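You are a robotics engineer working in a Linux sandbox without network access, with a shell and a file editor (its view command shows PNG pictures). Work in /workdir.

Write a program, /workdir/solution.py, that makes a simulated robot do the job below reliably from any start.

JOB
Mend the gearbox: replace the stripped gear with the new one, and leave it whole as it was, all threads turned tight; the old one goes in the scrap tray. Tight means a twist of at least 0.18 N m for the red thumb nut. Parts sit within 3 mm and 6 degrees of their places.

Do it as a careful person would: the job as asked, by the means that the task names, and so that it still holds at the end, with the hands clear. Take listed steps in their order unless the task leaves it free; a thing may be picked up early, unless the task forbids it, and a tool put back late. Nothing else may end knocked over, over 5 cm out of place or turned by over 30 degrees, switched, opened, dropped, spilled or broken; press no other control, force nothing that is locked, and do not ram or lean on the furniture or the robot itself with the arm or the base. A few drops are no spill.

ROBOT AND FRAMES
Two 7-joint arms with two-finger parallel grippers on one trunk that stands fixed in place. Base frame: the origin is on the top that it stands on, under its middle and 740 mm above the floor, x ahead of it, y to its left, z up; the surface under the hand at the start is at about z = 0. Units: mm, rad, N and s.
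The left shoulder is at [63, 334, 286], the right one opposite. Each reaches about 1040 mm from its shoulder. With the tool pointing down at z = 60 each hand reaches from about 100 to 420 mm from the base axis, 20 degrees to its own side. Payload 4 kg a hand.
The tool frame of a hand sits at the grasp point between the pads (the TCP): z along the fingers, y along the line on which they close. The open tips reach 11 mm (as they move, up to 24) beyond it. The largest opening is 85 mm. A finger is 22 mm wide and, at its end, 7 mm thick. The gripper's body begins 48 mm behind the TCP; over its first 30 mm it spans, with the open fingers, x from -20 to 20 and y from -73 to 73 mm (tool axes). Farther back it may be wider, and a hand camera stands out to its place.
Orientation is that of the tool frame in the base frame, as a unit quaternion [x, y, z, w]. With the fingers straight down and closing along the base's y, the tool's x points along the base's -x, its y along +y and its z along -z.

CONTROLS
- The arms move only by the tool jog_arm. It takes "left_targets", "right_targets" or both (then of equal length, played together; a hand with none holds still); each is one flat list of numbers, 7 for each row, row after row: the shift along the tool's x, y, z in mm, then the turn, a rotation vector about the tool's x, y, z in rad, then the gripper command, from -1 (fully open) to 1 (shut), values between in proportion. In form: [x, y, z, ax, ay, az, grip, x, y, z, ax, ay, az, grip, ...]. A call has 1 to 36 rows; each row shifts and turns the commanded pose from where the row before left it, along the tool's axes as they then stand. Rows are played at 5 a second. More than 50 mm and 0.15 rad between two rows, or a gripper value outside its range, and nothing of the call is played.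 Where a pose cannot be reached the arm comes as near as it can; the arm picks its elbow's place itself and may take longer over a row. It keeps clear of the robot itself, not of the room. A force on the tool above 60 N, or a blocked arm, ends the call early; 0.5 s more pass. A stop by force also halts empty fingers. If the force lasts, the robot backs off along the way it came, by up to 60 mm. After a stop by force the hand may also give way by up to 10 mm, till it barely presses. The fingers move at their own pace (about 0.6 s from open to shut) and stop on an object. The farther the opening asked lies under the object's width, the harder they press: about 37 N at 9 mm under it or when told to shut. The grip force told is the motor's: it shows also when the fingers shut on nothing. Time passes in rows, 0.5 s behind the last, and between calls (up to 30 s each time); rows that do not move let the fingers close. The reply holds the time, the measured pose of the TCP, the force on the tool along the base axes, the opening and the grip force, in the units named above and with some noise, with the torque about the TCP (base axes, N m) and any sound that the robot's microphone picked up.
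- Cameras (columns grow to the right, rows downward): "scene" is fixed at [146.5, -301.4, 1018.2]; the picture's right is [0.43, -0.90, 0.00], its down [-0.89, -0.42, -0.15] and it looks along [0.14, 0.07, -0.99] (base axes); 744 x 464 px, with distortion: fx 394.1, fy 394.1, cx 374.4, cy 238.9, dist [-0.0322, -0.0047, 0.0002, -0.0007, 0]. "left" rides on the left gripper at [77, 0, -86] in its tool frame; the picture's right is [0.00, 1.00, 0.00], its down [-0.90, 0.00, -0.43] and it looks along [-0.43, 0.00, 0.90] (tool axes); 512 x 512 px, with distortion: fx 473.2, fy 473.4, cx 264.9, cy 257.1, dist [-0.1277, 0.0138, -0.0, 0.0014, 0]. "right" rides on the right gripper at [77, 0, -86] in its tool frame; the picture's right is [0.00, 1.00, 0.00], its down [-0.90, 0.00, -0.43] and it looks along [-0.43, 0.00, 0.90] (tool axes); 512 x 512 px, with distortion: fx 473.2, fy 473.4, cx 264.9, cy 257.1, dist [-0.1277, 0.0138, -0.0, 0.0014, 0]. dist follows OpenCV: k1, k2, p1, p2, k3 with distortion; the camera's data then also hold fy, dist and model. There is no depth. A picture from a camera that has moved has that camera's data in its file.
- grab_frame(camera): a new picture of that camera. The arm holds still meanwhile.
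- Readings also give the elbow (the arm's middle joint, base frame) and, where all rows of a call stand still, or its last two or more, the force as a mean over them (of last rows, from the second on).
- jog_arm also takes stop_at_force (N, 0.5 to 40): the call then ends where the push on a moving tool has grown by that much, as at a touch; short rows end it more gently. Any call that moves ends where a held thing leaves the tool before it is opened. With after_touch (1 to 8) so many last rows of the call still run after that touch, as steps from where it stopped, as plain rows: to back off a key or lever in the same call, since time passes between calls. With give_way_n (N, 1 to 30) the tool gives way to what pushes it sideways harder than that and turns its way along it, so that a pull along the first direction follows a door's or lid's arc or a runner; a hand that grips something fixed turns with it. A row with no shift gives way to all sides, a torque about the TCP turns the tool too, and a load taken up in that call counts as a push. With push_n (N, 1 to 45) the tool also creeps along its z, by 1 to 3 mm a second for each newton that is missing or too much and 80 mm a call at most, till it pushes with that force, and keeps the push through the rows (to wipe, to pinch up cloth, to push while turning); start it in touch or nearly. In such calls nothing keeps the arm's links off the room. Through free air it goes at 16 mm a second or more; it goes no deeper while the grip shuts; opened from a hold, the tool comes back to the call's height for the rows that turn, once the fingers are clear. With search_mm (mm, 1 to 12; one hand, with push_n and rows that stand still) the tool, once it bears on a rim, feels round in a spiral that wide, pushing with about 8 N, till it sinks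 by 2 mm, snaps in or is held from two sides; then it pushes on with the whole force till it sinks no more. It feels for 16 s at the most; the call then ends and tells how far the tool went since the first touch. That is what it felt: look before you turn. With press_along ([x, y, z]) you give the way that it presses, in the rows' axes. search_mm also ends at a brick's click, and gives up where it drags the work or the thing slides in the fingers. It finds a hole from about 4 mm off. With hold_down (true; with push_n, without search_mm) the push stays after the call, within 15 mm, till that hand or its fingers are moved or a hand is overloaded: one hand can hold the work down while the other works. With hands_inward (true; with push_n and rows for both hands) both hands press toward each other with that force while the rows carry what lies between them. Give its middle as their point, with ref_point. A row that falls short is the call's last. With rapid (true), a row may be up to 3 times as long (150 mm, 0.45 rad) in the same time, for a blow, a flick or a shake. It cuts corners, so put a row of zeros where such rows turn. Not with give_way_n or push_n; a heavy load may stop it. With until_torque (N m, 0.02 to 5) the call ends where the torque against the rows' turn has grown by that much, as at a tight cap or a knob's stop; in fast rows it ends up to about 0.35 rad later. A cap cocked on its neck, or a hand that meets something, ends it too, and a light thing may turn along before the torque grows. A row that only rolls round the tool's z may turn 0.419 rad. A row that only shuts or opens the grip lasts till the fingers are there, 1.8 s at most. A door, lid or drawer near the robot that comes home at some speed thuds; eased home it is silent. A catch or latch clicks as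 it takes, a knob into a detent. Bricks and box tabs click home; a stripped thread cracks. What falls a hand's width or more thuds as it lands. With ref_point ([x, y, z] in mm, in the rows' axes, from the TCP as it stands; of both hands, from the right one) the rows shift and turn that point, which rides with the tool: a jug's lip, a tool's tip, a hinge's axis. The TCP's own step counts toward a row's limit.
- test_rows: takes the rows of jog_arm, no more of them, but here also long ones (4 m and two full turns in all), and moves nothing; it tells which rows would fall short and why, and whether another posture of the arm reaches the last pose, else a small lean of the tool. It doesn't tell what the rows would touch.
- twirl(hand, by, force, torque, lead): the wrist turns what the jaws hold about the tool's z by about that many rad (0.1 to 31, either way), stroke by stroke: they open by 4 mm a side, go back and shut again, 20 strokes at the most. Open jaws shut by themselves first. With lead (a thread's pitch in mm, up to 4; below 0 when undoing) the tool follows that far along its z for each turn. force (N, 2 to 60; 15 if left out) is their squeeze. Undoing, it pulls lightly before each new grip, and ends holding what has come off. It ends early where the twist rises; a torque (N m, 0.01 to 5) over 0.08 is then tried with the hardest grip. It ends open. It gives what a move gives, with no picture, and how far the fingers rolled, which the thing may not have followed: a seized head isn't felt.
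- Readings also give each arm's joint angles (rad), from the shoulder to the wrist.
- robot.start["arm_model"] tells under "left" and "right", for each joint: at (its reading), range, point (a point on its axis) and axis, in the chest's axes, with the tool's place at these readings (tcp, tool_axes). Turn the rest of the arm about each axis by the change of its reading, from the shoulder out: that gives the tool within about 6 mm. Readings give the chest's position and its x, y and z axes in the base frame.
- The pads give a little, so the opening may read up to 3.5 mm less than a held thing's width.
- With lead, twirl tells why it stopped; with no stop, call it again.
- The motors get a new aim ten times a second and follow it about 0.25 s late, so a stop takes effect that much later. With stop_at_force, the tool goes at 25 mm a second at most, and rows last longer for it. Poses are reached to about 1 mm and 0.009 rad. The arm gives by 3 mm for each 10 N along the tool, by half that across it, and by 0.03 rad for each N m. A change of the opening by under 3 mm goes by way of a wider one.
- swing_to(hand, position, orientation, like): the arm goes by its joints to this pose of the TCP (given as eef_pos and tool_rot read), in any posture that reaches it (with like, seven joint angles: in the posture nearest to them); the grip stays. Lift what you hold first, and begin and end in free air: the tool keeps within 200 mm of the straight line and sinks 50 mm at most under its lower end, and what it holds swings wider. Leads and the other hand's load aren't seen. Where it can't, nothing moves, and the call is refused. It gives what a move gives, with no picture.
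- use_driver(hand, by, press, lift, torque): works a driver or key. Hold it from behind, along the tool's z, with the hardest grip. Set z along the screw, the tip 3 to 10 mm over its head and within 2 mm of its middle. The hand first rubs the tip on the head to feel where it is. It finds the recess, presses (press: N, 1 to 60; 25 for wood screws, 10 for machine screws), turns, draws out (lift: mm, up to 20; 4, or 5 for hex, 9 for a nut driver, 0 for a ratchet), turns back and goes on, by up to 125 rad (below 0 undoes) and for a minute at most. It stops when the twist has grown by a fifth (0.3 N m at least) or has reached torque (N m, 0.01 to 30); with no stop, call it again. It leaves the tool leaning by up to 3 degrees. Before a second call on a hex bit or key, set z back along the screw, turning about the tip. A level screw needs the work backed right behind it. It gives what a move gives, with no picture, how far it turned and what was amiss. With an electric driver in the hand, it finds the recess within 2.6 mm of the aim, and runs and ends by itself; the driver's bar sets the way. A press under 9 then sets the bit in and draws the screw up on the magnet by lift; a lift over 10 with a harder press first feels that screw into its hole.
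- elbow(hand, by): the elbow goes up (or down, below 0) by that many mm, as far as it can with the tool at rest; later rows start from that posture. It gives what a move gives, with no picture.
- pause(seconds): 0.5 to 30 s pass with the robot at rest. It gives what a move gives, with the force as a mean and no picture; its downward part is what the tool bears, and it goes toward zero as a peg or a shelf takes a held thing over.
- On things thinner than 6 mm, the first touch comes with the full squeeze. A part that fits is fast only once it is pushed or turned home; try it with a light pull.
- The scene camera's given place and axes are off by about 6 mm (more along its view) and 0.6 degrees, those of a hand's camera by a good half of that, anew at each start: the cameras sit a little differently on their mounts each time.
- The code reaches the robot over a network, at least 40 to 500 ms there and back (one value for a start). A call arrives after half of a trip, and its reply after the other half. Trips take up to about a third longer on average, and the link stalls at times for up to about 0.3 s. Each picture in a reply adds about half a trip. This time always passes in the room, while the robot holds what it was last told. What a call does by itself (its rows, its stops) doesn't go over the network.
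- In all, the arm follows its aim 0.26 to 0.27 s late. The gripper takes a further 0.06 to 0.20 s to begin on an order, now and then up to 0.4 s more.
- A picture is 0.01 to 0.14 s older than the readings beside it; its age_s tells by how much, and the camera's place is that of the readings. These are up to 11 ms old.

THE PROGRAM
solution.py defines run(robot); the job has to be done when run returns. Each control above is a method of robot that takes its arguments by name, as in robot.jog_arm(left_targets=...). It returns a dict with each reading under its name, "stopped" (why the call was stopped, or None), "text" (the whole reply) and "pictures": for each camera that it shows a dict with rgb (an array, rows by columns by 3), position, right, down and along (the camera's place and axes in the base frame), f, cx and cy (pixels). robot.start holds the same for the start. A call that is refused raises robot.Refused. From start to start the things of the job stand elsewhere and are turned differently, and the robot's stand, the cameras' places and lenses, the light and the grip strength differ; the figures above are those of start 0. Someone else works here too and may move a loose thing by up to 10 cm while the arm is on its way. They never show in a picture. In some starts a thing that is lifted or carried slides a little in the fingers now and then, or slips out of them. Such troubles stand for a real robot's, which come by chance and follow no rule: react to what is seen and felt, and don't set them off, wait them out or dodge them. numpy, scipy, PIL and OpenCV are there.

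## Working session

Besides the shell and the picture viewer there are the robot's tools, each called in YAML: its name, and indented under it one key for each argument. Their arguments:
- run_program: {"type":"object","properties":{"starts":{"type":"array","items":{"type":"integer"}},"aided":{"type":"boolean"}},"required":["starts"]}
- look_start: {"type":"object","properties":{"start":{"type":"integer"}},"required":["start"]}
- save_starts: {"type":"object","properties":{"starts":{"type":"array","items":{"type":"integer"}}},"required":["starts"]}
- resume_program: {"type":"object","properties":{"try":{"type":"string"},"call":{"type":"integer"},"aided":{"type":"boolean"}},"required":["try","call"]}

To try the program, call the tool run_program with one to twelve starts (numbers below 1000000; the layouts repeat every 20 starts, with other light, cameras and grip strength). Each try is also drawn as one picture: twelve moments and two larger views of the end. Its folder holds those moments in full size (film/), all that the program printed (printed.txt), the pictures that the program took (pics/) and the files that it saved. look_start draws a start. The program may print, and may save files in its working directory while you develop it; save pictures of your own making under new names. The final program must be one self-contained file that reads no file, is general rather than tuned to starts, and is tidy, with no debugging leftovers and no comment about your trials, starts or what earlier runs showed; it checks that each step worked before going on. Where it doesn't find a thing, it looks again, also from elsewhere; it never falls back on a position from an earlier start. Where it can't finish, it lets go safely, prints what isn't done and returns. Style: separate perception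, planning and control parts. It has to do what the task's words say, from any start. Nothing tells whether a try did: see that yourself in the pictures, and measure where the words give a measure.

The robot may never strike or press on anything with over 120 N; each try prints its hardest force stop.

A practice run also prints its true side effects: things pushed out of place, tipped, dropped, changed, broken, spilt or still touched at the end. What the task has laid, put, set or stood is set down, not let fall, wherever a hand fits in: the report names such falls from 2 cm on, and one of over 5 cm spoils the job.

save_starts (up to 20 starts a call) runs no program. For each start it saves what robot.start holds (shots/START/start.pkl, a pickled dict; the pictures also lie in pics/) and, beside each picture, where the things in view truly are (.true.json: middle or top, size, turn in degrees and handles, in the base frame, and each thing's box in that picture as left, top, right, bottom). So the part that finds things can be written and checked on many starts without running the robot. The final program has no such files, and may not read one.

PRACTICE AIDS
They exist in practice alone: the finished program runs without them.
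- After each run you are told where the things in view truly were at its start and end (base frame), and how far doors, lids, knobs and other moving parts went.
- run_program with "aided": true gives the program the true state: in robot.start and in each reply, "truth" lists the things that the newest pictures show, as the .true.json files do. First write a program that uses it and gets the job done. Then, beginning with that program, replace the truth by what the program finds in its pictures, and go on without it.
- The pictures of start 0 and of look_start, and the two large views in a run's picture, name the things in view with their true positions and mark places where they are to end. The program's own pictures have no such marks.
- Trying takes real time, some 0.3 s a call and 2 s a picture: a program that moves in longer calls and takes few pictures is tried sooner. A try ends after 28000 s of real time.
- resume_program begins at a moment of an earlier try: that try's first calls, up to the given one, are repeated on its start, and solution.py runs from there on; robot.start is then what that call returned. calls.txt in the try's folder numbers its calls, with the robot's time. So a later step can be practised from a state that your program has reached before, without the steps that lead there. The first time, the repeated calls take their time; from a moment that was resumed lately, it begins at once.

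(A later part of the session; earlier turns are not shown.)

```bash
cd /workdir; cat src/20_planning.py
```

```text
# ======================================================================================================
# Planning
# ======================================================================================================

LEANS = (0.0, 0.12, -0.12, 0.24, -0.24, 0.35, -0.35)
MOST_ROLL = 2.6         # of the hand from the middle of its wrist's range
TRAVEL_FLOOR = 48.0     # loose things that stand where they are not expected are lower than this
HIGH = 340.0            # a hand at this height is over everything on the table
SHELF = (185.0, 540.0)  # how far the shelf reaches out from the wall, and the height that stays under it
STEEPEST = (-0.9, 1.05)     # the leans between which a fallen part can be turned over
JAW_PLAY = 12.0         # the fingers come down round a part with so much to spare


class Arm:
    """What an arm can reach, judged by the distance from its shoulder to its wrist."""

    def __init__(self, model, chest):
        points = np.array(model["point"]) + chest
        self.upper, self.fore = np.linalg.norm(points[[3, 5]] - points[[1, 3]], axis=1)
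        self.shoulder = np.array([*points[0, :2], points[1, 2]])
        self.tool = np.linalg.norm(points[5] - chest - model["tcp"])
        self.nearest, self.farthest = sorted(np.abs(self.upper + self.fore * np.exp(1j * np.array(model["range"][3]))))
        self.most_bend = model["range"][5][1]
        self.roll_sign = -np.sign(np.array(model["axis"][6]) @ np.array(model["tool_axes"][2]))

    def azimuth(self, point):
        return bearing(np.asarray(point[:2]) - self.shoulder[:2])

    def unwound(self, point, heading, joints=None):
        """The heading, give or take whole turns, that the wrist has with these joint angles, or else
        the one nearest to the middle of its range."""
        middle = self.azimuth(point) + (0 if joints is None else self.roll_sign * joints[6])
        return middle + wrap(heading - middle)

    def polar(self, azimuth, radius, z, roll=0.0, lean=0.0):
        return np.array([*(self.shoulder[:2] + radius * direction(azimuth)), z, azimuth + roll, lean])

    def as_polar(self, stance):
        azimuth = self.azimuth(stance)
        return np.array([azimuth, np.linalg.norm(stance[:2] - self.shoulder[:2]), stance[2], stance[3] - azimuth, stance[4]])

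    def wrist(self, stance):
        return carried(tool_frame(stance), (0, 0, -self.tool))

    def margin(self, stance):
        """How far the wrist is from the limits of its reach and of its bend; below 0 beyond them."""
        offset = self.wrist(stance) - self.shoulder
        distance, outward = np.linalg.norm(offset), np.hypot(*offset[:2])
        at_wrist = np.arccos(np.clip((distance ** 2 + self.fore ** 2 - self.upper ** 2) / (2 * distance * self.fore), -1, 1))
        slope, lean = np.arctan2(offset[2], outward) - at_wrist, stance[4]
        bend = np.arccos(np.cos(slope) * np.sin(lean) * np.cos(stance[3] - bearing(offset)) - np.sin(slope) * np.cos(lean))
        return min(distance - self.nearest, self.farthest - distance, outward - 130, 200 * (self.most_bend - bend))

    def swivel(self, stance, elbow):
        """By how much the elbow is turned aside from its highest place."""
        along = self.wrist(stance) - self.shoulder
        aside = np.cross(UP, along)
        return np.arctan2((elbow - self.shoulder) @ aside, (elbow - self.shoulder) @ np.cross(along, aside) / np.linalg.norm(along))


class Bench:
    """The table and all that is known to stand on it."""

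    FAR = 40.0      # clearances are not told apart beyond this

    def __init__(self, arms):
        self.map = TableMap()
        self.box = self.tray = None
        self.parts, self.strays = [], []
        self.pillars = [Solid(upright(*foot), HIGH, 56) for foot in [(0, 0)] + [arm.shoulder[:2] for arm in arms]]

    def set_box(self, box):
        """Notes where the gearbox stands, with all its parts in it but the new gear."""
        self.box = box
        seats = [(NUT, (*stud, NUT_SEAT)) for stud in STUDS] + list(SEATS.items())
        self.parts = [Part(kind, box @ upright(*seat), box @ upright(*seat)) for kind, seat in seats]
        self.part(NEW_GEAR).pose, self.part(NEW_GEAR).place = None, "lost"
        self.map.leave_out(Solid(box, 0, half=(106, 82)), 24)

    def set_tray(self, tray):
        self.tray = tray
        self.map.leave_out(Solid(tray, 0, half=(TRAY[0] / 2, TRAY[1] / 2)), 24)

    def part(self, kind):
        return next(part for part in self.parts if part.kind is kind)

    def is_vacant(self, point, without):
        """Whether no other part is known to be at a point."""
        return all(solid.distance(point) > 0 for part in self.parts if part is not without and part.pose is not None
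                   for solid in part.kind.solids(part.pose))

    def solids(self, without=None):
        solids = self.pillars + self.strays
        solids += [] if self.box is None else housing_solids(self.box)
        solids += [] if self.tray is None else tray_solids(self.tray)
        for part in self.parts:
            if part is not without and part.place == "lost" and part.pose is not None:
                solids += [Solid(self.box, STUD_TOP + part.kind.height, half=(105, 50))]     # it may be perched there
            elif part is not without and part.place not in ("hand", "lost"):
                solids += part.kind.solids(part.pose)
        return solids

    def clearance(self, frames, spheres, without=None, floor=-np.inf):
        """For each frame, how near spheres that ride with it come to anything."""
        frames = np.asarray(frames)
        points = np.einsum("fij,sj->fsi", frames[:, :3, :3], spheres[:, :3]) + frames[:, None, :3, 3]
        radii = np.broadcast_to(spheres[:, 3], points.shape[:2])
        wall = self.map.to_wall(points)
        shelf = np.hypot(np.maximum(wall - SHELF[0], 0), np.maximum(SHELF[1] - points[..., 2], 0))
        gaps = np.min([self.map.distance(points), points[..., 2] - floor, wall, shelf], axis=0) - radii
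        for solid in self.solids(without):
            reach = radii + self.FAR
            near = points[..., 2] - reach < solid.pose[2, 3] + solid.top
            near &= np.abs(points[..., :2] - solid.pose[:2, 3]).max(axis=-1) < reach + solid.radius + np.hypot(*solid.half)
            gaps[near] = np.minimum(gaps[near], solid.distance(points[near]) - radii[near])
        return np.minimum(gaps.min(axis=1), self.FAR)

    def room_around(self, points, without=None):
        """How far points of the table are from the nearest thing."""
        solids = self.solids(without) + ([] if self.tray is None else [Solid(self.tray, 0, 20, (45, 35))])
        return np.min([self.map.room_around(points, 0)] + [solid.flat_distance(points) for solid in solids], axis=0)


@dataclass
class Option:
    """A stance to work at, how far the hand must be able to rise from it, and what speaks against it."""
    stance: np.ndarray
    rise: float
    cost: float = 0.0
    turn_to: float = None       # the lean at which a fallen part is to be set down

    @property
    def hover(self):
        return raised(self.stance, self.rise)


def rated(bench, arm, options, opening, without=None, least=1.0):
    """The options that the arm reaches and that leave the hand room, the best first."""
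    options = [option for option in options if abs(arm.as_polar(option.stance)[3]) <= MOST_ROLL
               and min(arm.margin(option.stance), arm.margin(raised(option.hover, 20))) > 6]
    if not options:
        return []
    gaps = bench.clearance([tool_frame(option.stance) for option in options], hand_spheres(opening), without)
    for option, gap in zip(options, gaps):
        cramped = max(0.0, 25 - min(arm.margin(option.stance), arm.margin(option.hover)))
        option.cost += (12 / (max(gap, 0) + 2) + 6 * abs(option.stance[4]) + cramped / 20
                        + 0.15 * arm.as_polar(option.stance)[3] ** 2)
    return sorted((option for option, gap in zip(options, gaps) if gap >= least), key=lambda option: option.cost)


def nearest(options, former):
    """Of options that were worked out anew, the one whose heading is nearest to that of a former one."""
    if not options:
        raise Retry("the hand has no room there")
    return min(options, key=lambda option: abs(option.stance[3] - former.stance[3]))


def grip_stance(kind, pose, heading, lean):
    """The stance that holds an upright part by the ends of the fingers."""
    tips = kind.grip_height + 11 * abs(np.sin(lean))
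    pad = min(kind.height - tips, 14) / 2
    return stance_with((0, 0, finger_reach(kind.grip_width) - pad), carried(pose, (0, 0, tips + pad)), heading, lean)


def rise_from(kind, pose):
    """How far a part is lifted from where it stands before it travels."""
    return (STUD_TOP + 14 if pose[2, 3] > 15 else TRAVEL_FLOOR + 14) - pose[2, 3] + (8 if kind in (NUT, COVER) else 0)


def grip_headings(kind, pose):
    """The pads lie on two teeth each of a pinion, and along the cover's short or long sides."""
    if kind.pinion:
        return yaw_of(pose) + (np.arange(PINION_TEETH) + 0.5) * TURN / PINION_TEETH
    if kind is COVER:
        return yaw_of(pose) + np.array([1, 3]) * TURN / 4
    return yaw_of(pose) + np.arange(16) * TURN / 16


def grips(bench, arm, part, pose, leans=LEANS):
    """The ways to hold the part when it stands at this pose."""
    kind = part.kind
    options = [Option(grip_stance(kind, pose, arm.unwound(pose[:3, 3], heading), lean), rise_from(kind, pose))
               for lean in leans for heading in grip_headings(kind, pose)]
    return rated(bench, arm, options, kind.grip_width + JAW_PLAY, part)


def lowest_at(lean, points):
    """The height, from the TCP, of the lowest of points that ride with a hand at this lean."""
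    return carried(tool_frame((0, 0, 0, 0, lean)), points)[:, 2].min()


def righting(kind, lean, tilt):
    """The lean at which to set down a fallen part, held at this lean and tilted by so much towards the
    heading, and a cost: upright if that can be reached, else on its side, else only in a better place."""
    best = np.clip(lean + tilt, *STEEPEST)
    left = abs(lean + tilt - best)
    if left < (1.2 if kind.teeth else STANDING):
        return best, 8 * left
    if abs(tilt) > 1.9 and left < np.pi / 2:
        return lean + tilt - np.copysign(np.pi / 2, tilt), 12
    return lean, 24


def side_grips(bench, arm, part):
    """The ways to hold a fallen part by its widest tier so that leaning the hand turns it towards upright."""
    kind, pose = part.kind, part.pose
    radius, bottom, top = max(kind.tiers)
    middle, fingers = carried(pose, (0, 0, (bottom + top) / 2)), np.vstack(finger_bodies(2 * radius, 0))
    headings = bearing(pose[:2, 2]) + np.arange(0, TURN, TURN / 12 if tilt_of(pose) > np.pi - STANDING else np.pi)
    options = []
    for heading, lean in product(headings, np.arange(STEEPEST[0], STEEPEST[1] + 0.01, 0.15)):
        tilt = np.arctan2(pose[:2, 2] @ direction(heading), pose[2, 2])
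        tilts = [tilt, tilt - np.copysign(np.pi if kind.reversible else TURN, tilt)]
        turn_to, cost = min((righting(kind, lean, tilt) for tilt in tilts), key=lambda way: way[1])
        ways = []
        for across, depth in product((-6, 0, 6), (4, 7, 10)):
            stance = stance_with((across, 0, finger_reach(2 * radius) - depth), middle, arm.unwound(middle, heading), lean)
            body = carried(np.linalg.inv(tool_frame(stance)) @ pose, kind.rims(12))
            drop = max(lowest_at(turn_to, body) - lowest_at(turn_to, fingers), 0)
            if stance[2] + lowest_at(lean, fingers) > 1.5 and drop < 12:
                ways.append(Option(stance, 75, cost + drop / 2 + abs(across) / 6 + abs(depth - 7) / 6, turn_to))
        options += sorted(ways, key=lambda option: option.cost)[:1]
    return rated(bench, arm, options, 2 * radius + JAW_PLAY, part)


def stance_holding(arm, hold, pose):
    """The stance that brings a held part to an upright pose."""
    heading = yaw_of(pose) - yaw_of(tool_frame((0, 0, 0, 0, hold.lean)) @ hold.pose)
    return stance_with(hold.pose[:3, 3], pose[:3, 3], arm.unwound(pose[:3, 3], heading), hold.lean)


def meshed_seat(bench, part):
    """A part's seat; a gear's is turned so that its wheel meshes with the pinion that drives it.
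    A gear's yaw is that of a tooth of its pinion and of a gap in its wheel."""
    driver = {GREEN_GEAR: NEW_GEAR, ORANGE_GEAR: GREEN_GEAR}.get(part.kind)
    if driver is None:
        return part.seat
    turned = wrap(yaw_of(bench.part(driver).pose) - yaw_of(bench.box), TURN / PINION_TEETH)
    return part.seat @ upright(0, 0, 0, -turned * PINION_TEETH / part.kind.teeth)


def placings(bench, arm, hold):
    """The ways to put a held part on its seat."""
    kind, seat = hold.part.kind, meshed_seat(bench, hold.part)
    count = 1 if kind is COVER else kind.teeth or 16
    options = [Option(stance_holding(arm, hold, seat @ upright(0, 0, 0, i * TURN / count)), rise_from(kind, seat))
               for i in range(count)]
    return rated(bench, arm, options, hold.width + JAW_PLAY, hold.part)


def jiggle(arm, hold, pose):
    """Stances that move a held part in small circles about a pose, and rock it."""
    rock = 0.14 if hold.part.kind.teeth else 0.012
    return [stance_holding(arm, hold, pose @ upright(*0.9 * np.sin(np.pi * share) * direction(4 * TURN * share), 0,
                                                     rock * np.sin(1.5 * TURN * share)))
            for share in np.arange(1, 33) / 32]


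def settings(bench, arm, hold, lean, spot):
    """The ways to bring a held part down on a spot (x, y, z) with the hand at this lean."""
    kind = hold.part.kind
    lowest = lowest_at(lean, np.vstack([carried(hold.pose, kind.rims(12)), *finger_bodies(hold.width, 0)]))
    options = []
    for roll in np.arange(-5, 6) * 0.5:
        stance = stance_with(kind.middle(hold.pose), spot, arm.azimuth(spot) + roll, lean)
        top_outward = (tool_frame(stance) @ hold.pose)[:2, 2] @ direction(arm.azimuth(spot))
        options.append(Option(at_height(stance, spot[2] - lowest), rise_from(kind, rigid(spot)), 4 * max(top_outward, 0)))
    return rated(bench, arm, options, hold.width + JAW_PLAY, hold.part)


def free_spots(bench, arms, part, need):
    """Points of the table with so much room round the part, those that are handy for the arms first."""
    spots = bench.map.cells[::3, ::3].reshape(-1, 2)
    room = bench.room_around(spots, part) - (PLATE[1] / 2 if part.kind is COVER else part.kind.radius)
    cost = (np.linalg.norm(spots - bench.box[:2, 3], axis=1) + 3 * np.maximum(0, 65 - room)
            + 2 * np.maximum(0, 150 - bench.map.room_around(spots, 100))
            + 3 * np.maximum(0, arms[0].shoulder[0] + 110 - spots[:, 0])
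            + 2 * np.maximum(0, SHELF[0] + 60 - bench.map.to_wall(spots)))
    usable = room > need
    for arm in arms:
        radius = np.linalg.norm(spots - arm.shoulder[:2], axis=1)
        cost += 2 * np.maximum(0, np.abs(radius - 460) - 130) + 6 * np.maximum(0, np.abs(radius - 460) - 200)
        usable &= radius < arm.farthest
    return [np.append(spots[i], 0) for i in np.argsort(cost) if usable[i]]


def parkings(bench, arms, hold, lean, accept=None):
    """Ways for the first of the arms to set a held part down on free table, at one spot after another."""
    rim = carried(hold.pose, hold.part.kind.spheres()[:, :3])
    for need in (45, 22):
        for spot in free_spots(bench, arms, hold.part, need)[:200]:
            options = settings(bench, arms[0], hold, lean, spot)
            if options and hold.part.kind is COVER:
                rims = np.array([carried(tool_frame(option.stance), rim) for option in options])
                options = [option for option, gaps in zip(options, bench.room_around(rims, hold.part)) if gaps.min() > need]
            if options and (accept is None or accept(rigid(spot))):
                yield from options[:2]


def sweep(arm, *stances):
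    """Close stances on the way that swings the arm round its shoulder from each stance to the next."""
    way = []
    for start, end in zip(stances, stances[1:]):
        first, last = arm.as_polar(start), arm.as_polar(end)
        length = np.hypot(np.linalg.norm((last - first)[1:3]), (last[0] - first[0]) * max(first[1], last[1]))
        count = int(max(length / 40, (abs(end[3] - start[3]) + abs(end[4] - start[4])) / 0.13)) + 1
        way += [arm.polar(*(first + (last - first) * (i + 1) / count)) for i in range(count)]
    return way


def routes(bench, arm, start, goal, spheres):
    """Ways from start to goal that pass over everything, the lowest first: up, across, and down."""
    for detours in (False, True):
        for z in np.arange(min(start[2], goal[2]), max(start[2], goal[2], HIGH) + 25, 25):
            first, last = at_height(start, max(start[2], z)), at_height(goal, max(goal[2], z))
            if min(arm.margin(first), arm.margin(last)) < 0 and z > min(start[2], goal[2]):
                continue
            for stops in _stops(arm, first, last) if detours else [[]]:
                way = sweep(arm, first, *stops, last)
                if min(arm.margin(stance) for stance in way) > min(2, arm.margin(start)):
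                    gaps = bench.clearance([tool_frame(stance) for stance in [first] + way], spheres, floor=TRAVEL_FLOOR)
                    ends = [bench.clearance([tool_frame(raised(stance, by)) for by in (0, 60, 120)], spheres).max()
                            for stance in (first, last)]
                    if gaps.min() > np.clip(min(ends) - 2, 2, 11):
                        yield [first] + way + [goal]
                        break


def _stops(arm, first, last):
    """Stops on the way at which the hand does all its turning."""
    ends = np.array([arm.as_polar(first), arm.as_polar(last)])
    for share in (0.5, 0.0, 1.0):
        azimuth = ends[0, 0] + share * (ends[1, 0] - ends[0, 0])
        for radius in (450, 340, 560):
            yield [arm.polar(azimuth, radius, ends[:, 2].max(), *end[3:]) for end in ends]


def viewpoints(bench, arm, target, distance, rolls):
    """For each roll, a stance from which the camera looks down at the target, if the arm has one."""
    stances = []
    for roll in rolls:
        options = [Option(stance_with(HAND_CAMERA + (distance + more) * np.array([-0.33, 0, 0.944]), target,
                                      arm.azimuth(target) + roll, lean), 0, more / 30)
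                   for lean in (0.0, 0.2, -0.2, 0.35, -0.35) for more in (0, 40, 80)]
        stances += [option.stance for option in rated(bench, arm, options, OPEN, least=15)[:1]]
    return stances


def lookouts(bench, arm):
    """Points spread over the table that the arm can look at from high up."""
    points = np.array([arm.polar(azimuth, radius, 0)[:3] for radius, step in ((300, 0.8), (540, -0.45), (780, 0.32))
                       for azimuth in np.arange(-1.9, 1.91, abs(step))[::int(np.sign(step))]])
    bare = bench.map.cells[bench.map.height == 0]
    return [point for point in points if (np.linalg.norm(bare - point[:2], axis=1) < 100).any()]


def resting_stances(bench, arm, present, other, busy):
    """Stances high up that keep an arm away from the other as that works at the busy points, the best first."""
    stances = np.array([arm.polar(azimuth, radius, HIGH) for azimuth in np.arange(-20, 21) * 0.1
                        for radius in (300, 380, 460)])
    stances = stances[bench.map.to_wall(stances) > SHELF[0] + 70]
    shares = np.linspace(0, 1, 6)[:, None, None]
    own, others = (who.shoulder[:2] + shares * (np.asarray(ends)[:, :2] - who.shoulder[:2])
                   for who, ends in ((arm, stances), (other, busy)))
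    gaps = np.linalg.norm(own[:, :, None] - others.reshape(-1, 2), axis=-1).min(axis=2)
    cost = np.maximum(0, 420 - gaps).sum(axis=0) + 0.2 * np.linalg.norm(stances[:, :3] - present[:3], axis=1)
    return stances[np.argsort(cost)]


def nut_stance(nut, heading, lean, turned=0.0):
    """The stance that holds a nut on its stud when it is undone by this angle."""
    height = NUT_SEAT + np.clip(turned, 0, THREAD + TURN) / TURN * PITCH
    return grip_stance(NUT, upright(*nut.seat[:2, 3], height), heading, lean)


def arc(start, end, lean):
    """Headings from start to end, start left out, a row apart; a leaning hand turns more slowly."""
    return np.linspace(start, end, int(abs(end - start) / (0.4 if lean == 0 else 0.135)) + 2)[1:]


def turning_span(bench, arm, nut, lean):
    """The widest span of headings through which a hand at this lean can turn a nut."""
    headings = arm.azimuth(nut.seat[:3, 3]) + np.linspace(-2.2, 2.2, 23)
    stances = [nut_stance(nut, heading, lean) for heading in headings]
    free = bench.clearance([tool_frame(stance) for stance in stances], hand_spheres(NUT.grip_width + JAW_PLAY), nut) > 2
    free &= [min(arm.margin(stance), arm.margin(raised(stance, 50))) > 6 for stance in stances]
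    runs = [(first, last) for first, last in combinations(range(len(headings)), 2) if free[first:last + 1].all()]
    return headings[list(max(runs, key=lambda run: run[1] - run[0], default=(11, 11)))]


def nut_lean(bench, arm, nut):
    """The lean with which a nut is best turned."""
    return max(LEANS, key=lambda lean: np.ptp(turning_span(bench, arm, nut, lean)) * (1.6 if lean == 0 else 1 - abs(lean)))


def tray_spots(tray):
    return carried(tray, [(x, y, TRAY_FLOOR) for x, y in ((0, 0), (18, 0), (-18, 0), (0, 10), (0, -10))])


def leans_for(bench, arm, part, pose):
    """The leans with which an arm can hold the part at a pose."""
    return {option.stance[4] for option in grips(bench, arm, part, pose)}


def leans_at_goal(bench, arm, part, goal):
    if goal == "tray":
        return set().union(*(leans_for(bench, arm, part, rigid(spot)) for spot in tray_spots(bench.tray)[:3]))
    if goal == "seat":
        return {nut_lean(bench, arm, part)} if part.kind is NUT else leans_for(bench, arm, part, part.seat)
    return set(LEANS)
```

```bash
cd /workdir; cat src/30_control.py
```

```text
# ======================================================================================================
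# Control
# ======================================================================================================

class Hand:
    """One arm: keeps track of the pose it was told, and plays stances as rows."""

    ROWS_PER_CALL = 36
    SHIFT, TURN_STEP, ROLL_STEP = 45.0, 0.14, 0.41

    def __init__(self, robot, side):
        self.robot, self.side = robot, side
        self.arm = Arm(robot.start["arm_model"][side], robot.start["chest position"])
        self.camera = Camera()
        self.pose = self.moment = self.width = self.joints = self.elbow = None      # as last read
        self.aim = self.stance = None                                               # as last told
        self.opening = OPEN
        self.hold = self.stopped = None
        self._read(robot.start)
        self._take_up(0.0)

    def _read(self, reply):
        def reading(name):
            return np.array(reply[f"{self.side}_{name}"], float)

        self.pose = rigid(reading("eef_pos"), Rotation.from_quat(reading("tool_rot")).as_rotvec())
        self.moment, self.width = reading("moment"), float(reading("gripper_width"))
        self.joints, self.elbow = reading("joint angles"), reading("elbow")

    def _take_up(self, lean):
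        """Goes on from the measured pose, after the arm has ended elsewhere than it was told."""
        self.aim = self.pose.copy()
        measured = np.arctan2(self.pose[2, 0], -self.pose[2, 2])
        heading = self.arm.unwound(self.pose[:2, 3], bearing(self.pose[:2, 1]) + TURN / 4, self.joints)
        self.stance = np.array([*self.pose[:3, 3], heading, lean if abs(measured - lean) < 0.02 else measured])

    @staticmethod
    def _rows(aim, steps, long_rows=False):
        """The rows for steps (stance, opening), rounded as the robot rounds them, and the aim after each."""
        rows, aims = [], []
        for stance, opening in steps:
            step = np.linalg.inv(aim) @ tool_frame(stance)
            shift = step[:3, 3].round(1)
            turn = Rotation.from_matrix(step[:3, :3]).as_rotvec().round(3)
            if abs(turn[2]) > 0.145 and not long_rows:
                turn[:2] = shift[:2] = 0
            aim = aim @ rigid(shift, turn)
            rows += [*shift.tolist(), *turn.tolist(), round(1 - 2 * float(opening) / OPEN, 3)]
            aims.append(aim)
        return rows, aims

    def _miss(self, aim):
        """How far the hand is from an aim, where 1 is more than its give and play can account for."""
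        off = np.linalg.inv(aim) @ self.pose
        return np.hypot(np.linalg.norm(off[:3, 3]) / 7, Rotation.from_matrix(off[:3, :3]).magnitude() / 0.06)

    def _play_call(self, steps, options):
        before = self.aim
        rows, aims = self._rows(before, steps)
        try:
            reply = self.robot.jog_arm(**{f"{self.side}_targets": rows}, **options)
        except self.robot.Refused as refusal:
            raise Retry(f"a move of the {self.side} arm was refused: {refusal}") from refusal
        self._read(reply)
        self.stopped = reply["stopped"]
        last = int(np.argmin([self._miss(aim) for aim in aims])) if self.stopped else len(steps) - 1
        self.aim, self.stance, self.opening = aims[last], np.array(steps[last][0]), steps[last][1]
        if self.stopped and "row's line" in self.stopped:
            way = aims[-1][:3, 3] - before[:3, 3]
            shift = way * (way @ (self.pose[:3, 3] - self.aim[:3, 3])) / max(way @ way, 1e-9)
            self.aim, self.stance = rigid(shift) @ self.aim, self.stance + [*shift, 0, 0]
            return False
        if self.stopped or self._miss(self.aim) > 1 or "push_n" in options:
            self._take_up(self.stance[4])
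            return False
        return True

    def play(self, steps, **options):
        """Plays steps (stance, opening). Tells whether all were played, with no stop and none falling short."""
        if np.abs(self.aim[:3] - tool_frame(self.stance)[:3]).max(axis=0) @ (50, 50, 50, 1) > 0.3:
            steps = [(self.stance, self.opening)] + steps
        played = all(self._play_call(steps[first:first + self.ROWS_PER_CALL], options)
                     for first in range(0, len(steps), self.ROWS_PER_CALL))
        if self.hold and self.opening == 0 and not self.holding:
            raise Retry(f"the {self.hold.part.name} is not in the fingers")
        return played

    def steps(self, path, opening=None, shift=SHIFT, start=None):
        start, stances = self.stance if start is None else start, []
        for end in path:
            on_the_spot = start[4] == end[4] == 0 and np.allclose(start[:3], end[:3], rtol=0, atol=(0.01, 0.01, 1))
            stances += between(start, end, shift, self.ROLL_STEP if on_the_spot else self.TURN_STEP)
            start = end
        return [(stance, self.opening if opening is None else opening) for stance in stances]

    def move(self, *path, shift=SHIFT, **options):
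        return self.play(self.steps(path, shift=shift), **options)

    def travel(self, route, opening=None):
        """Follows a route, with a short rest before and after its level part so that no corner is cut."""
        up = self.steps(route[:1])
        return self.play(up + self.steps([*route[:-1], route[-2], route[-1]], opening, start=route[0]))

    def feel_to(self, stance, force, step=4.0):
        """Goes to the stance unless the hand meets something first; tells whether it got there."""
        return self.move(stance, shift=step, stop_at_force=force)

    def press(self, path, force, **options):
        """Follows the stances while it pushes down with this force."""
        self.move(*path, push_n=force, press_along=(-self.aim[2, :3]).round(3).tolist(), **options)

    def settle(self):
        self._read(self.robot.pause(seconds=0.5))

    def align(self, stance):
        """Goes to a stance in free air and takes out what the arm misses it by."""
        if not self.move(stance):
            raise Retry(f"the {self.side} hand did not get in line: {self.stopped}")
        for _ in range(3):
            self.settle()
            miss = (self.pose - tool_frame(stance))[:3]
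            if np.linalg.norm(miss[:2] @ (0, 0, 25, 1)) < 0.4 and np.abs(miss[:, :3]).max() < 0.006 and abs(miss[2, 3]) < 1:
                break
            self.aim = rigid(-0.2 * miss[:, 3]) @ self.pose
            self.play([])

    def set_opening(self, opening):
        self.play([(self.stance, opening)])

    def twist(self):
        """The torque about the vertical that the hand holds against, as a mean of two readings."""
        first = self.moment[2]
        self.settle()
        return (first + self.moment[2]) / 2

    def can_follow(self, path):
        """Asks the robot whether the arm can follow the stances from where it is."""
        thinned = path[:1] + path[1:-3:len(path) // 20 + 2] + path[1:][-3:]
        stances = [stance for start, end in zip([self.stance] + thinned, thinned) for stance in between(start, end, 1000, 0.9)]
        rows, _ = self._rows(self.aim, [(stance, self.opening) for stance in stances], long_rows=True)
        try:
            return "every row is in reach" in self.robot.test_rows(**{f"{self.side}_targets": rows})["text"]
        except self.robot.Refused:
            return False

    def lift_elbow(self):
        """Brings the elbow back up when rolling the hand has turned it aside."""
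        if abs(self.arm.swivel(self.stance, self.elbow)) > 0.4:
            try:
                self._read(self.robot.elbow(hand=self.side, by=300))
            except self.robot.Refused:
                return
            self._take_up(self.stance[4])

    def look(self):
        self.settle()
        reply = self.robot.grab_frame(camera=self.side)
        self._read(reply)
        return View(reply["pictures"][self.side], self.camera, self.pose, self.width)

    def spheres(self, opening=None):
        """The hand and its load."""
        if self.hold is None:
            return hand_spheres(self.opening if opening is None else opening)
        load = self.hold.part.kind.spheres()
        return np.vstack([hand_spheres(self.hold.width), np.column_stack([carried(self.hold.pose, load[:, :3]), load[:, 3]])])

    @property
    def load_pose(self):
        return self.pose @ self.hold.pose

    @property
    def holding(self):
        return self.hold is not None and self.opening == 0 and self.width > 0.85 * self.hold.width - 2
```

```bash
cd /workdir; head -c 29000 src/40_job.py
```

```text
class Mover:
    """Takes the hands about the bench. The first hand is the one that works on the gearbox."""

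    def __init__(self, robot):
        self.hands = [Hand(robot, side) for side in ("left", "right")]
        self.bench = Bench([hand.arm for hand in self.hands])

    def try_to_go(self, hand, options, opening=OPEN, tries=16):
        """Takes the hand over the first of the options that the robot confirms. Gives that one, or None."""
        opening = None if hand.hold else opening
        hand.lift_elbow()
        for option in islice(options, tries):
            for route in islice(routes(self.bench, hand.arm, hand.stance, option.hover, hand.spheres(opening)), 2):
                if hand.can_follow(route + [option.stance]):
                    if hand.travel(route, opening):
                        return option
                    raise Retry(f"the {hand.side} arm was stopped on its way: {hand.stopped}")
        return None

    def go(self, hand, options, opening=OPEN):
        option = self.try_to_go(hand, options, opening)
        if option is None:
            self.rest(hand, self.bench.box[:3, 3])
            raise Retry(f"the {hand.side} hand found no way")
        return option

    def other(self, hand):
        return self.hands[hand is self.hands[0]]

    def rest(self, hand, *busy):
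        """Takes a hand high up, out of the way of the other as that works at the busy points."""
        other = self.other(hand)
        stances = resting_stances(self.bench, hand.arm, hand.stance, other.arm, [other.stance[:3], *busy])
        if len(stances) and np.linalg.norm(stances[0][:3] - hand.stance[:3]) > 50:
            self.try_to_go(hand, (Option(stance, 0) for stance in stances), tries=30)

    def make_way(self, hand, *points):
        self.rest(self.other(hand), *points)


# ======================================================================================================
# The job
# ======================================================================================================

class Scout:
    """Takes the cameras round to find things."""

    ROLLS = (-2.2, -1.1, 0.0, 1.1, 2.2)

    def __init__(self, robot, mover):
        self.robot, self.mover = robot, mover
        self.hands, self.bench = mover.hands, mover.bench
        self.scene_camera = Camera()

    def noted(self, view):
        self.bench.map.carve(view)
        return view

    def scene(self):
        return self.noted(View(self.robot.grab_frame(camera="scene")["pictures"]["scene"], self.scene_camera))

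    def panorama(self, hand):
        """Rolls the hand round, high over the table, and looks every way."""
        azimuth, radius, _, roll, _ = hand.arm.as_polar(hand.stance)
        radius, views = np.clip(radius, 330, 420), []
        for turned in np.copysign(1, roll) * np.linspace(2.5, -2.5, 6):
            hand.move(hand.arm.polar(azimuth, radius, HIGH, turned))
            views.append(self.noted(hand.look()))
        hand.move(hand.arm.polar(azimuth, radius, HIGH))
        hand.lift_elbow()
        return views

    def views_of(self, hand, target, distance, rolls):
        """Looks at a point from as many of the rolls as the arm can reach."""
        for roll in rolls:
            for stance in viewpoints(self.bench, hand.arm, target, distance, [roll]):
                self.mover.make_way(hand, target)
                if self.mover.try_to_go(hand, [Option(stance, 0)]):
                    yield self.noted(hand.look())

    def close_views(self, point):
        views = []
        for hand in self.hands:
            views += self.views_of(hand, point, 170, self.ROLLS if len(views) < 3 else ())
        return views

    def roam(self, *points):
        """Views from high up: round the points first, then of all the table that a camera can see."""
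        for point in points:
            yield from islice((view for hand in self.hands for view in self.views_of(hand, point, 330, (0, -2, 2))), 3)
        for hand in self.hands:
            for point in lookouts(self.bench, hand.arm):
                yield from islice(self.views_of(hand, point, 380, (0, 2.3, -2.3)), 1)
            yield self.scene()

    def look_for(self, what, finder, views, *points):
        """What the finder makes of the views, with more views taken till it finds something."""
        more = self.roam(*points)
        while (found := finder(views)) is None:
            views.append(next(more, None))
            if views[-1] is None:
                raise Stuck(f"the {what} was not found")
        return found

    def survey(self):
        bench, hands = self.bench, self.hands
        views = [self.scene()] + self.panorama(hands[0]) + self.panorama(hands[1])
        bench.set_box(self.look_for("gearbox", find_gearbox, views))
        tops = carried(bench.box, NUT_TOPS)
        hands.sort(key=lambda hand: np.abs(np.linalg.norm(tops[:, :2] - hand.arm.shoulder[:2], axis=1) - 500).max())
        self.mover.make_way(hands[0], tops[2])
        views.append(self.scene())
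        box = self.measure_gearbox(hands[0], views)
        if box is None:
            raise Retry("the gearbox could not be measured")
        bench.set_box(box)
        self.measure_gearbox(hands[1], views)
        bench.set_tray(self.look_for("scrap tray", find_tray, views))
        self.find_new_gear(views)

    def measure_gearbox(self, hand, views):
        """Looks at the nuts from many sides, which tells how the camera sits and where the gearbox is."""
        box, first = self.bench.box, hand is self.hands[0]
        close = list(self.views_of(hand, carried(box, (0, 0, 80)), 270, self.ROLLS))
        for turn, top in enumerate(carried(box, NUT_TOPS) if first else ()):
            close += self.views_of(hand, top, 160, (1.9, 0.6, -0.6, -1.9)[::(-1) ** turn])
        views += close
        own = [view for view in views if view.camera is hand.camera]
        box = calibrate(hand.camera, close if first else own, box, box_is_exact=not first)
        for view in own:
            self.noted(view)
        return box

    def clues(self, part, views):
        """The points at which the views may show the part, each once."""
        solids, given = self.bench.solids(part), []
        for view in views:
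            for point in sightings(view, part.kind, solids):
                if all(np.linalg.norm(point - other) > 20 for other in given):
                    given.append(point)
                    yield point

    def find_new_gear(self, views):
        gear = self.bench.part(NEW_GEAR)
        sharpest = sorted(views, key=lambda view: (not view.camera.calibrated, view.eye[2]))
        for point in self.clues(gear, chain(sharpest, self.roam())):
            poses = agreed(self.close_views(point), NEW_GEAR, upright(*point[:2]), 14, self.bench.solids(gear))
            if poses:
                gear.pose, gear.place = poses[0], "table"
                self.bench.map.leave_out(Solid(gear.pose, 0, NEW_GEAR.radius), 20)
                return
        raise Stuck("the new gear was not found")

    def guesses(self, part):
        """Poses at which a lost part seems to be: on its own shaft if it was near that, else wherever it
        shows. Last comes its seat, where the fingers can tell what the camera can't."""
        kind, solids, last = part.kind, self.bench.solids(part), part.pose[:3, 3] * (1, 1, 0)
        if np.linalg.norm(last[:2] - part.seat[:2, 3]) < 120:
            yield find_on_axis(self.close_views(kind.middle(part.seat)), part, solids)
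        for point in self.clues(part, self.roam(last, self.bench.box[:3, 3])):
            yield locate(self.close_views(point), kind, point, solids)
        yield part.seat

    def find(self, part):
        for pose in self.guesses(part):
            if (pose is not None and self.bench.is_vacant(part.kind.middle(pose), part)
                    and all(np.linalg.norm(pose[:3, 3] - point) > 8 for point in part.not_at)):
                part.pose, part.place = pose, "table" if pose[2, 3] == 0 and tilt_of(pose) == 0 else "astray"
                return
        part.not_at.clear()
        raise Retry(f"the {part.name} was not found")

    def sight(self, hand, part, reach):
        """Measures a standing part anew; one that should be on the table or in the tray must show."""
        pose = recognise(hand.look(), part.kind, part.pose, reach, self.bench.solids(part))
        if pose is not None:
            part.pose = pose
        elif part.place in ("table", "tray"):
            part.place = "lost"
            raise Retry(f"the {part.name} is not where it was")

    def find_tray_again(self):
        self.bench.set_tray(self.look_for("scrap tray", find_tray, [], self.bench.tray[:3, 3]))


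class Handler:
    """Picks parts up, sets them down and puts them in."""

    def __init__(self, mover, scout):
        self.mover, self.scout, self.bench = mover, scout, mover.bench

    def pick_up(self, hand, part, leans):
        """Grasps a standing part, with a look from high over it and one from close by, and lifts it."""
        kind = part.kind
        option = self.mover.go(hand, grips(self.bench, hand.arm, part, part.pose, leans), kind.grip_width + JAW_PLAY)
        for reach in (14, 4) if part.place == "table" else (3,):
            self.scout.sight(hand, part, reach)
            option = nearest(grips(self.bench, hand.arm, part, part.pose, [option.stance[4]]), option)
            hand.move(at_height(option.stance, hand.stance[2]), raised(option.stance, kind.height + 15))
        on_table = part.place == "table"
        self.close_on(hand, part, option, kind.grip_width, kind.height - kind.grip_height + 6)
        seen = self.see_hold(hand) if on_table else None
        if seen is not None:
            hand.hold.pose, hand.hold.seen = seen, True
        self.lift(hand, option.hover)

    def close_on(self, hand, part, option, width, above):
        hand.align(raised(option.stance, above))
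        arrived = hand.feel_to(option.stance, 5)
        if arrived:
            hand.set_opening(0)
        if not arrived or not 0.9 * width - 1.5 < hand.width < width + 2.5:
            part.not_at += [part.pose[:3, 3]] if part.place == "astray" else []
            part.place = "seat" if part.place == "seat" else "lost"
            hand.set_opening(width + JAW_PLAY)
            hand.move(option.hover)
            raise Retry(f"the fingers did not get hold of the {part.name}")
        hand.hold = Hold(part, np.linalg.inv(hand.pose) @ part.pose, width, option.stance[4])
        hand.hold.pose[1, 3] = 0
        part.place, part.not_at = "hand", []

    @staticmethod
    def lift(hand, stance):
        if not hand.feel_to(stance, 14):
            raise Retry(f"the {hand.hold.part.name} did not come up: {hand.stopped}")

    @staticmethod
    def see_hold(hand):
        """The load's pose in the tool frame as the camera shows it, or None."""
        view, kind = hand.look(), hand.hold.part.kind
        pose = measure(view, kind, hand.load_pose, 4, least=0.45 if kind is COVER else 0.62)
        return None if pose is None else np.linalg.inv(hand.pose) @ pose

    def check_hold(self, hand):
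        """Makes sure that the load has not slid in the fingers."""
        hold, seen = hand.hold, self.see_hold(hand)
        if seen is not None:
            change = np.linalg.inv(hold.pose) @ seen
            turned = abs(yaw_of(change)) if hold.part.kind is COVER else 0
            if hold.seen and hold.part.setbacks < 3 and (np.linalg.norm(change[:3, 3]) > 1.2 or turned > 0.012):
                raise Retry(f"the {hold.part.name} slid in the fingers")
            hold.pose = seen

    @staticmethod
    def let_go(hand, place, rise_to):
        hold, pose = hand.hold, hand.load_pose
        part, hand.hold = hold.part, None
        floors = {"table": 0, "tray": TRAY_FLOOR, "seat": part.seat[2, 3]}
        if place in floors and tilt_of(pose) < STANDING:
            part.pose, part.place = upright(*pose[:2, 3], floors[place], yaw_of(pose)), place
        else:
            part.pose, part.place = pose, "lost"
        hand.set_opening(hold.width + JAW_PLAY)
        hand.move(raised(hand.stance, 10), at_height(hand.stance, max(rise_to, hand.stance[2] + 10)))

    def set_down(self, hand, option, place):
        """Lowers the load from over its spot till it touches, lets go, and sees that it stands there."""
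        part = hand.hold.part
        hand.move(raised(option.stance, 45 if place == "tray" else 35))
        if hand.feel_to(raised(option.stance, 5), 4):
            hand.feel_to(raised(option.stance, -7), 2.5, step=0.7)
        if hand.stance[2] > option.stance[2] + 11:
            if place == "table":
                self.bench.strays.append(Solid(upright(*hand.load_pose[:2, 3]), TRAVEL_FLOOR, part.kind.radius))
            hand.move(option.hover)
            raise Retry(f"something is in the way of the {part.name}")
        self.let_go(hand, place, option.hover[2])
        if part.place != "lost":
            self.scout.sight(hand, part, 8)

    def park(self, hand, lean, arms=(), accept=None):
        """Sets the load down on free table that is handy for this and any further arms."""
        options = parkings(self.bench, [hand.arm, *arms], hand.hold, lean, accept)
        self.set_down(hand, self.mover.go(hand, options), "table")

    def go_to_tray(self, hand):
        self.mover.make_way(hand, self.bench.tray[:3, 3])
        return self.mover.go(hand, (option for spot in tray_spots(self.bench.tray) for option in
                                    settings(self.bench, hand.arm, hand.hold, hand.hold.lean, spot)[:4]))

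    def scrap(self, hand):
        """Lays the load in the tray; before and after, it sees that the tray is still there."""
        part, option = hand.hold.part, self.go_to_tray(hand)
        if not shows_tray(hand.look(), self.bench.tray):
            self.scout.find_tray_again()
            option = self.go_to_tray(hand)
        self.set_down(hand, option, "tray")
        if not shows_tray(hand.look(), self.bench.tray):
            self.scout.find_tray_again()
            if Solid(self.bench.tray, 0, half=(TRAY[0] / 2, TRAY[1] / 2)).flat_distance(part.pose[:3, 3]) > -25:
                part.place = "lost"

    def put_aside(self, hand):
        """Frees a hand after a step went wrong: parks what it still holds, if that comes away."""
        lowest = carried(hand.load_pose, hand.hold.part.kind.rims(12))[:, 2].min()
        clear = raised(hand.stance, max(STUD_TOP + 14 - lowest, 1))
        if hand.holding and (hand.feel_to(clear, 20) or not hand.stopped):
            self.park(hand, hand.hold.lean)
        else:
            self.let_go(hand, "lost", clear[2] + 20)

    def turn_over(self, part):
        """Turns a fallen part towards upright, by picking it up with one lean and setting it down with another."""
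        ways = [(hand, side_grips(self.bench, hand.arm, part)) for hand in self.mover.hands]
        for hand, options in sorted((way for way in ways if way[1]), key=lambda way: way[1][0].cost):
            self.mover.make_way(hand, part.pose[:3, 3])
            width = 2 * part.kind.radius
            option = self.mover.try_to_go(hand, options, width + JAW_PLAY, tries=40)
            if option is not None:
                self.close_on(hand, part, option, width, part.kind.reach + 18)
                self.lift(hand, option.hover)
                return self.park(hand, option.turn_to)
        part.not_at.append(part.pose[:3, 3])
        part.place = "lost"
        raise Retry(f"no hand can take hold of the fallen {part.name}")

    def insert(self, hand):
        """Lines the load up with its shaft or studs, lowers it onto its seat, and coaxes it where it catches."""
        hold, part = hand.hold, hand.hold.part
        option = self.mover.go(hand, placings(self.bench, hand.arm, hold))
        self.check_hold(hand)
        option = nearest(placings(self.bench, hand.arm, hold), option)
        hand.align(raised(option.hover, -11))
        for attempt in range(4):
            hand.feel_to(at_height(hand.stance, option.stance[2] - 3), 6, step=1.5)
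            hand.settle()
            pose = hand.load_pose
            aside, short = np.linalg.norm(pose[:2, 3] - part.seat[:2, 3]), pose[2, 3] - part.seat[2, 3]
            if aside > 6 or short < 1.5 or attempt == 3:
                break
            if attempt == 1 and part.kind is not COVER:
                hand.press([hand.stance] * 2, 8, search_mm=4)
            else:
                hand.press(jiggle(hand.arm, hold, upright(*pose[:3, 3], yaw_of(pose))), 4)
        if aside > 6 or short >= 1.5:
            raise Retry(f"the {part.name} stopped {short:.1f} mm short of its seat")
        self.let_go(hand, "seat", option.hover[2])
        self.scout.sight(hand, part, 3)


class Threader:
    """Undoes and tightens the thumb nuts, in strokes of the wrist."""

    TIGHT, ENOUGH = 0.29, 0.21      # N m: the twist aimed at, and the least that does if the fingers slip

    def __init__(self, handler):
        self.handler, self.mover, self.bench = handler, handler.mover, handler.bench

    def approach(self, hand, nut, lean):
        """Takes the hand over the stud. Gives that option, and the span of headings that the robot confirms."""
        span = turning_span(self.bench, hand.arm, nut, lean)
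        options = [Option(nut_stance(nut, heading, lean, nut.turned), 36) for heading in span.mean() + np.array([0, 0.3, -0.3])]
        option = self.mover.go(hand, options, NUT.grip_width + JAW_PLAY)
        middle, ends = option.stance[3], []
        for end in span:
            for share in (1, 0.85, 0.7, 0.55, 0.4, 0.2, 0):
                headings = [middle, *arc(middle, middle + (end - middle) * share, lean)]
                if hand.can_follow([nut_stance(nut, heading, lean, THREAD) for heading in headings]):
                    break
            ends.append(middle + (end - middle) * (1 if share == 1 else 0.9 * share))
        if ends[1] - ends[0] < 0.5:
            raise Retry("the hand has no room to turn the nut")
        return option, ends

    @staticmethod
    def regrip(hand, heading):
        nut, lean, gap = hand.hold.part, hand.hold.lean, NUT.grip_width + JAW_PLAY
        back = [nut_stance(nut, step, lean, nut.turned) for step in arc(hand.stance[3], heading, lean)]
        if not hand.play([(hand.stance, gap)] + hand.steps(back, gap) + [(back[-1], 0)]):
            raise Retry(f"the fingers did not get hold of the nut: {hand.stopped}")

    @staticmethod
    def turn(hand, end, **options):
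        """Turns the held nut along its thread to this heading."""
        nut, lean, start = hand.hold.part, hand.hold.lean, hand.stance[3]
        hand.move(*[nut_stance(nut, heading, lean, nut.turned + heading - start) for heading in arc(start, end, lean)], **options)
        nut.turned += hand.stance[3] - start

    @staticmethod
    def is_attached(hand):
        """Tries the held nut with a light pull."""
        start = hand.stance
        attached = not hand.feel_to(raised(start, 7), 4, step=1.0)
        if attached:
            hand.move(start)
        return attached

    def unscrew(self, hand, nut):
        nut.turned = (nut.pose[2, 3] - nut.seat[2, 3]) / PITCH * TURN
        option, (low, high) = self.approach(hand, nut, nut_lean(self.bench, hand.arm, nut))
        self.handler.close_on(hand, nut, option, NUT.grip_width, NUT.height)
        while nut.turned < THREAD - 8 or self.is_attached(hand):
            if nut.turned > 2.5 * THREAD:
                raise Retry("the nut does not come off")
            self.regrip(hand, low)
            self.turn(hand, high)
        self.handler.lift(hand, at_height(hand.stance, option.hover[2]))

    def start_thread(self, hand, low, high):
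        """Sets the held nut on its stud and turns it under a light push till a pull shows that it has taken."""
        hold = hand.hold

        def carrying(heading, height):
            return stance_with(hold.pose[:3, 3], (*hold.part.seat[:2, 3], height), heading, hold.lean)

        hand.align(carrying(high, STUD_TOP + 8))
        if hand.feel_to(carrying(high, STUD_TOP - 6), 3, step=0.7):
            raise Retry("the nut did not meet its stud")
        height = hand.load_pose[2, 3] - 1.5
        for _ in range(int(2.5 * TURN / (high - low)) + 1):
            headings = np.linspace(high, low, int((high - low) / 0.135) + 2)
            hand.move(carrying(high, height))
            hand.move(*[carrying(heading, height - (high - heading) / TURN * PITCH) for heading in headings[1:]], until_torque=0.15)
            hold.part.turned = THREAD - (high - hand.stance[3])
            hand.move(raised(hand.stance, 1.5))
            if self.is_attached(hand):
                return
            hand.move(*[carrying(heading, STUD_TOP + 5) for heading in headings[::-1]])
        raise Retry("the nut did not take the thread")

    def tighten(self, hand, low, high):
        """Turns on in small steps till the twist is high enough. Gives the most that was felt."""
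        start, most = min((low + high) / 2 + 0.5, high), 0.0
        self.regrip(hand, start)
        for heading in np.arange(start, max(start - 1.0, low), -0.05)[1:]:
            self.turn(hand, heading)
            most = max(most, hand.twist())
            if most >= self.TIGHT:
                break
        return most

    def screw_on(self, hand):
        nut, lean = hand.hold.part, hand.hold.lean
        nut.turned = 0.0
        option, (low, high) = self.approach(hand, nut, lean)
        hand.move(*[raised(nut_stance(nut, heading, lean), option.rise) for heading in arc(hand.stance[3], high, lean)])
        self.handler.check_hold(hand)
        self.start_thread(hand, low, high)
        twists = [0.0]
        while twists[-1] < self.TIGHT and sum(twist >= self.ENOUGH for twist in twists) < 2:
            if nut.turned < -THREAD:
                raise Retry("the nut does not get tight")
            if twists[-1] < 0.1:
                self.regrip(hand, high)
                self.turn(hand, low, until_torque=0.12)
            if hand.stopped or twists[-1] >= 0.1 or nut.turned < -TURN:
                twists.append(self.tighten(hand, low, high))
        if nut.turned > 1.5 * TURN:
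            raise Retry("the nut got tight before it reached the cover")
        self.handler.let_go(hand, "seat", option.hover[2])


class Job:
    """The order of the work, and what to do next for a part after whatever has happened to it."""

    MOST_SETBACKS = 10

    def __init__(self, robot):
        self.mover = Mover(robot)
        self.hands, self.bench = self.mover.hands, self.mover.bench
        self.scout = Scout(robot, self.mover)
        self.handler = Handler(self.mover, self.scout)
        self.threader = Threader(self.handler)
        self.steps_left = None

    def transfer(self, part, goal):
        """Moves a standing part to its goal; or to the table, for a new grip, if no one grip serves both ends."""
        bench, main = self.bench, self.hands[0]
        if part.kind is NUT and part.on_axis:
            self.mover.make_way(main, part.pose[:3, 3])
            self.threader.unscrew(main, part)
            return self.handler.park(main, main.hold.lean)
        takers = {hand: leans_for(bench, hand.arm, part, part.pose) for hand in self.hands[:1 if part.on_axis else 2]}
        givers = {hand: leans_at_goal(bench, hand.arm, part, goal) for hand in self.hands[:1 if goal == "seat" else 2]}
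        direct = {hand: takers[hand] & givers[hand] for hand in takers if hand in givers}
        hand, leans = next((way for way in chain(direct.items(), takers.items()) if way[1]), (None, None))
        giver = next((giver for giver in givers if givers[giver]), None)
        if hand is None or giver is None:
            part.not_at.append(part.pose[:3, 3])
            part.place = "seat" if part.place == "seat" else "lost"
            raise Retry(f"no hand can bring the {part.name} to the {goal}")
        self.mover.make_way(hand, part.pose[:3, 3], bench.box[:3, 3] if hand is main else part.pose[:3, 3])
        self.handler.pick_up(hand, part, sorted(leans))
        if goal == "table":
            self.handler.park(hand, hand.hold.lean, [] if hand is main else [main.arm])
        elif not direct.get(hand):
            self.handler.park(hand, hand.hold.lean, [giver.arm],
                              lambda spot: leans_for(bench, giver.arm, part, spot) & givers[giver])
        elif goal == "tray":
            self.handler.scrap(hand)
        elif part.kind is NUT:
            self.threader.screw_on(hand)
        else:
            self.handler.insert(hand)

    def advance(self, part, goal):
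        if part.place == "hand":
            self.handler.put_aside(next(hand for hand in self.hands if hand.hold))
        elif part.place == "lost":
            self.scout.find(part)
        elif tilt_of(part.pose) > STANDING:
            self.handler.turn_over(part)
        else:
            self.transfer(part, "table" if part.place == "astray" else goal)

    def bring(self, part, goal):
        part.setbacks = 0
        for _ in range(4 * self.MOST_SETBACKS):
            try:
                self.advance(part, goal)
            except Retry as trouble:
                print(f"Trying again: {trouble}.")
                part.setbacks += 1
            if part.place == goal:
                return
            if part.setbacks > self.MOST_SETBACKS:
                break
        raise Stuck(f"the {part.name} could not be brought to the {goal}")

    def survey(self):
        for _ in range(3):
            try:
                return self.scout.survey()
            except Retry as trouble:
                print(f"Trying again: {trouble}.")
        raise Stuck("the bench could not be surveyed")

    def mend(self):
        self.survey()
        part = self.bench.part
        nuts = [nut for nut in self.bench.parts if nut.kind is NUT]
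        off = nuts + [part(kind) for kind in (COVER, LONG_SLEEVE, SHORT_SLEEVE, ORANGE_GEAR, GREEN_GEAR)]
        on = [part(kind) for kind in (NEW_GEAR, GREEN_GEAR, ORANGE_GEAR, LONG_SLEEVE, SHORT_SLEEVE, COVER)] + nuts
        self.steps_left = [(item, "table") for item in off] + [(part(OLD_GEAR), "tray")] + [(item, "seat") for item in on]
        while self.steps_left:
            self.bring(*self.steps_left[0])
            self.steps_left.pop(0)

    def withdraw(self):
        """Sets down whatever a hand still holds, and takes both hands up and away."""
        for hand in self.hands:
            for _ in range(3):
                with suppress(Retry):
                    if hand.hold:
                        self.handler.put_aside(hand)
            with suppress(Retry):
                if hand.hold:
                    hand.feel_to(at_height(hand.stance, 0), 3, step=2.0)
                    self.handler.let_go(hand, "lost", hand.stance[2] + 80)
                self.mover.rest(hand)

    def report(self):
        if self.steps_left is None:
            print("Not done: the gearbox was left untouched.")
        elif self.steps_left:
            print("Not done: " + ", ".join(f"{part.name} to the {goal}" for part, goal in self.steps_left) + ".")
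        else:
            print("Done: the new gear is in, the nuts are tight, and the stripped gear is in the scrap tray.")


def run(robot):
    job = Job(robot)
    try:
        job.mend()
    except Exception as trouble:
        print(f"Giving up: {trouble!r}.")
    job.withdraw()
    job.report()
```

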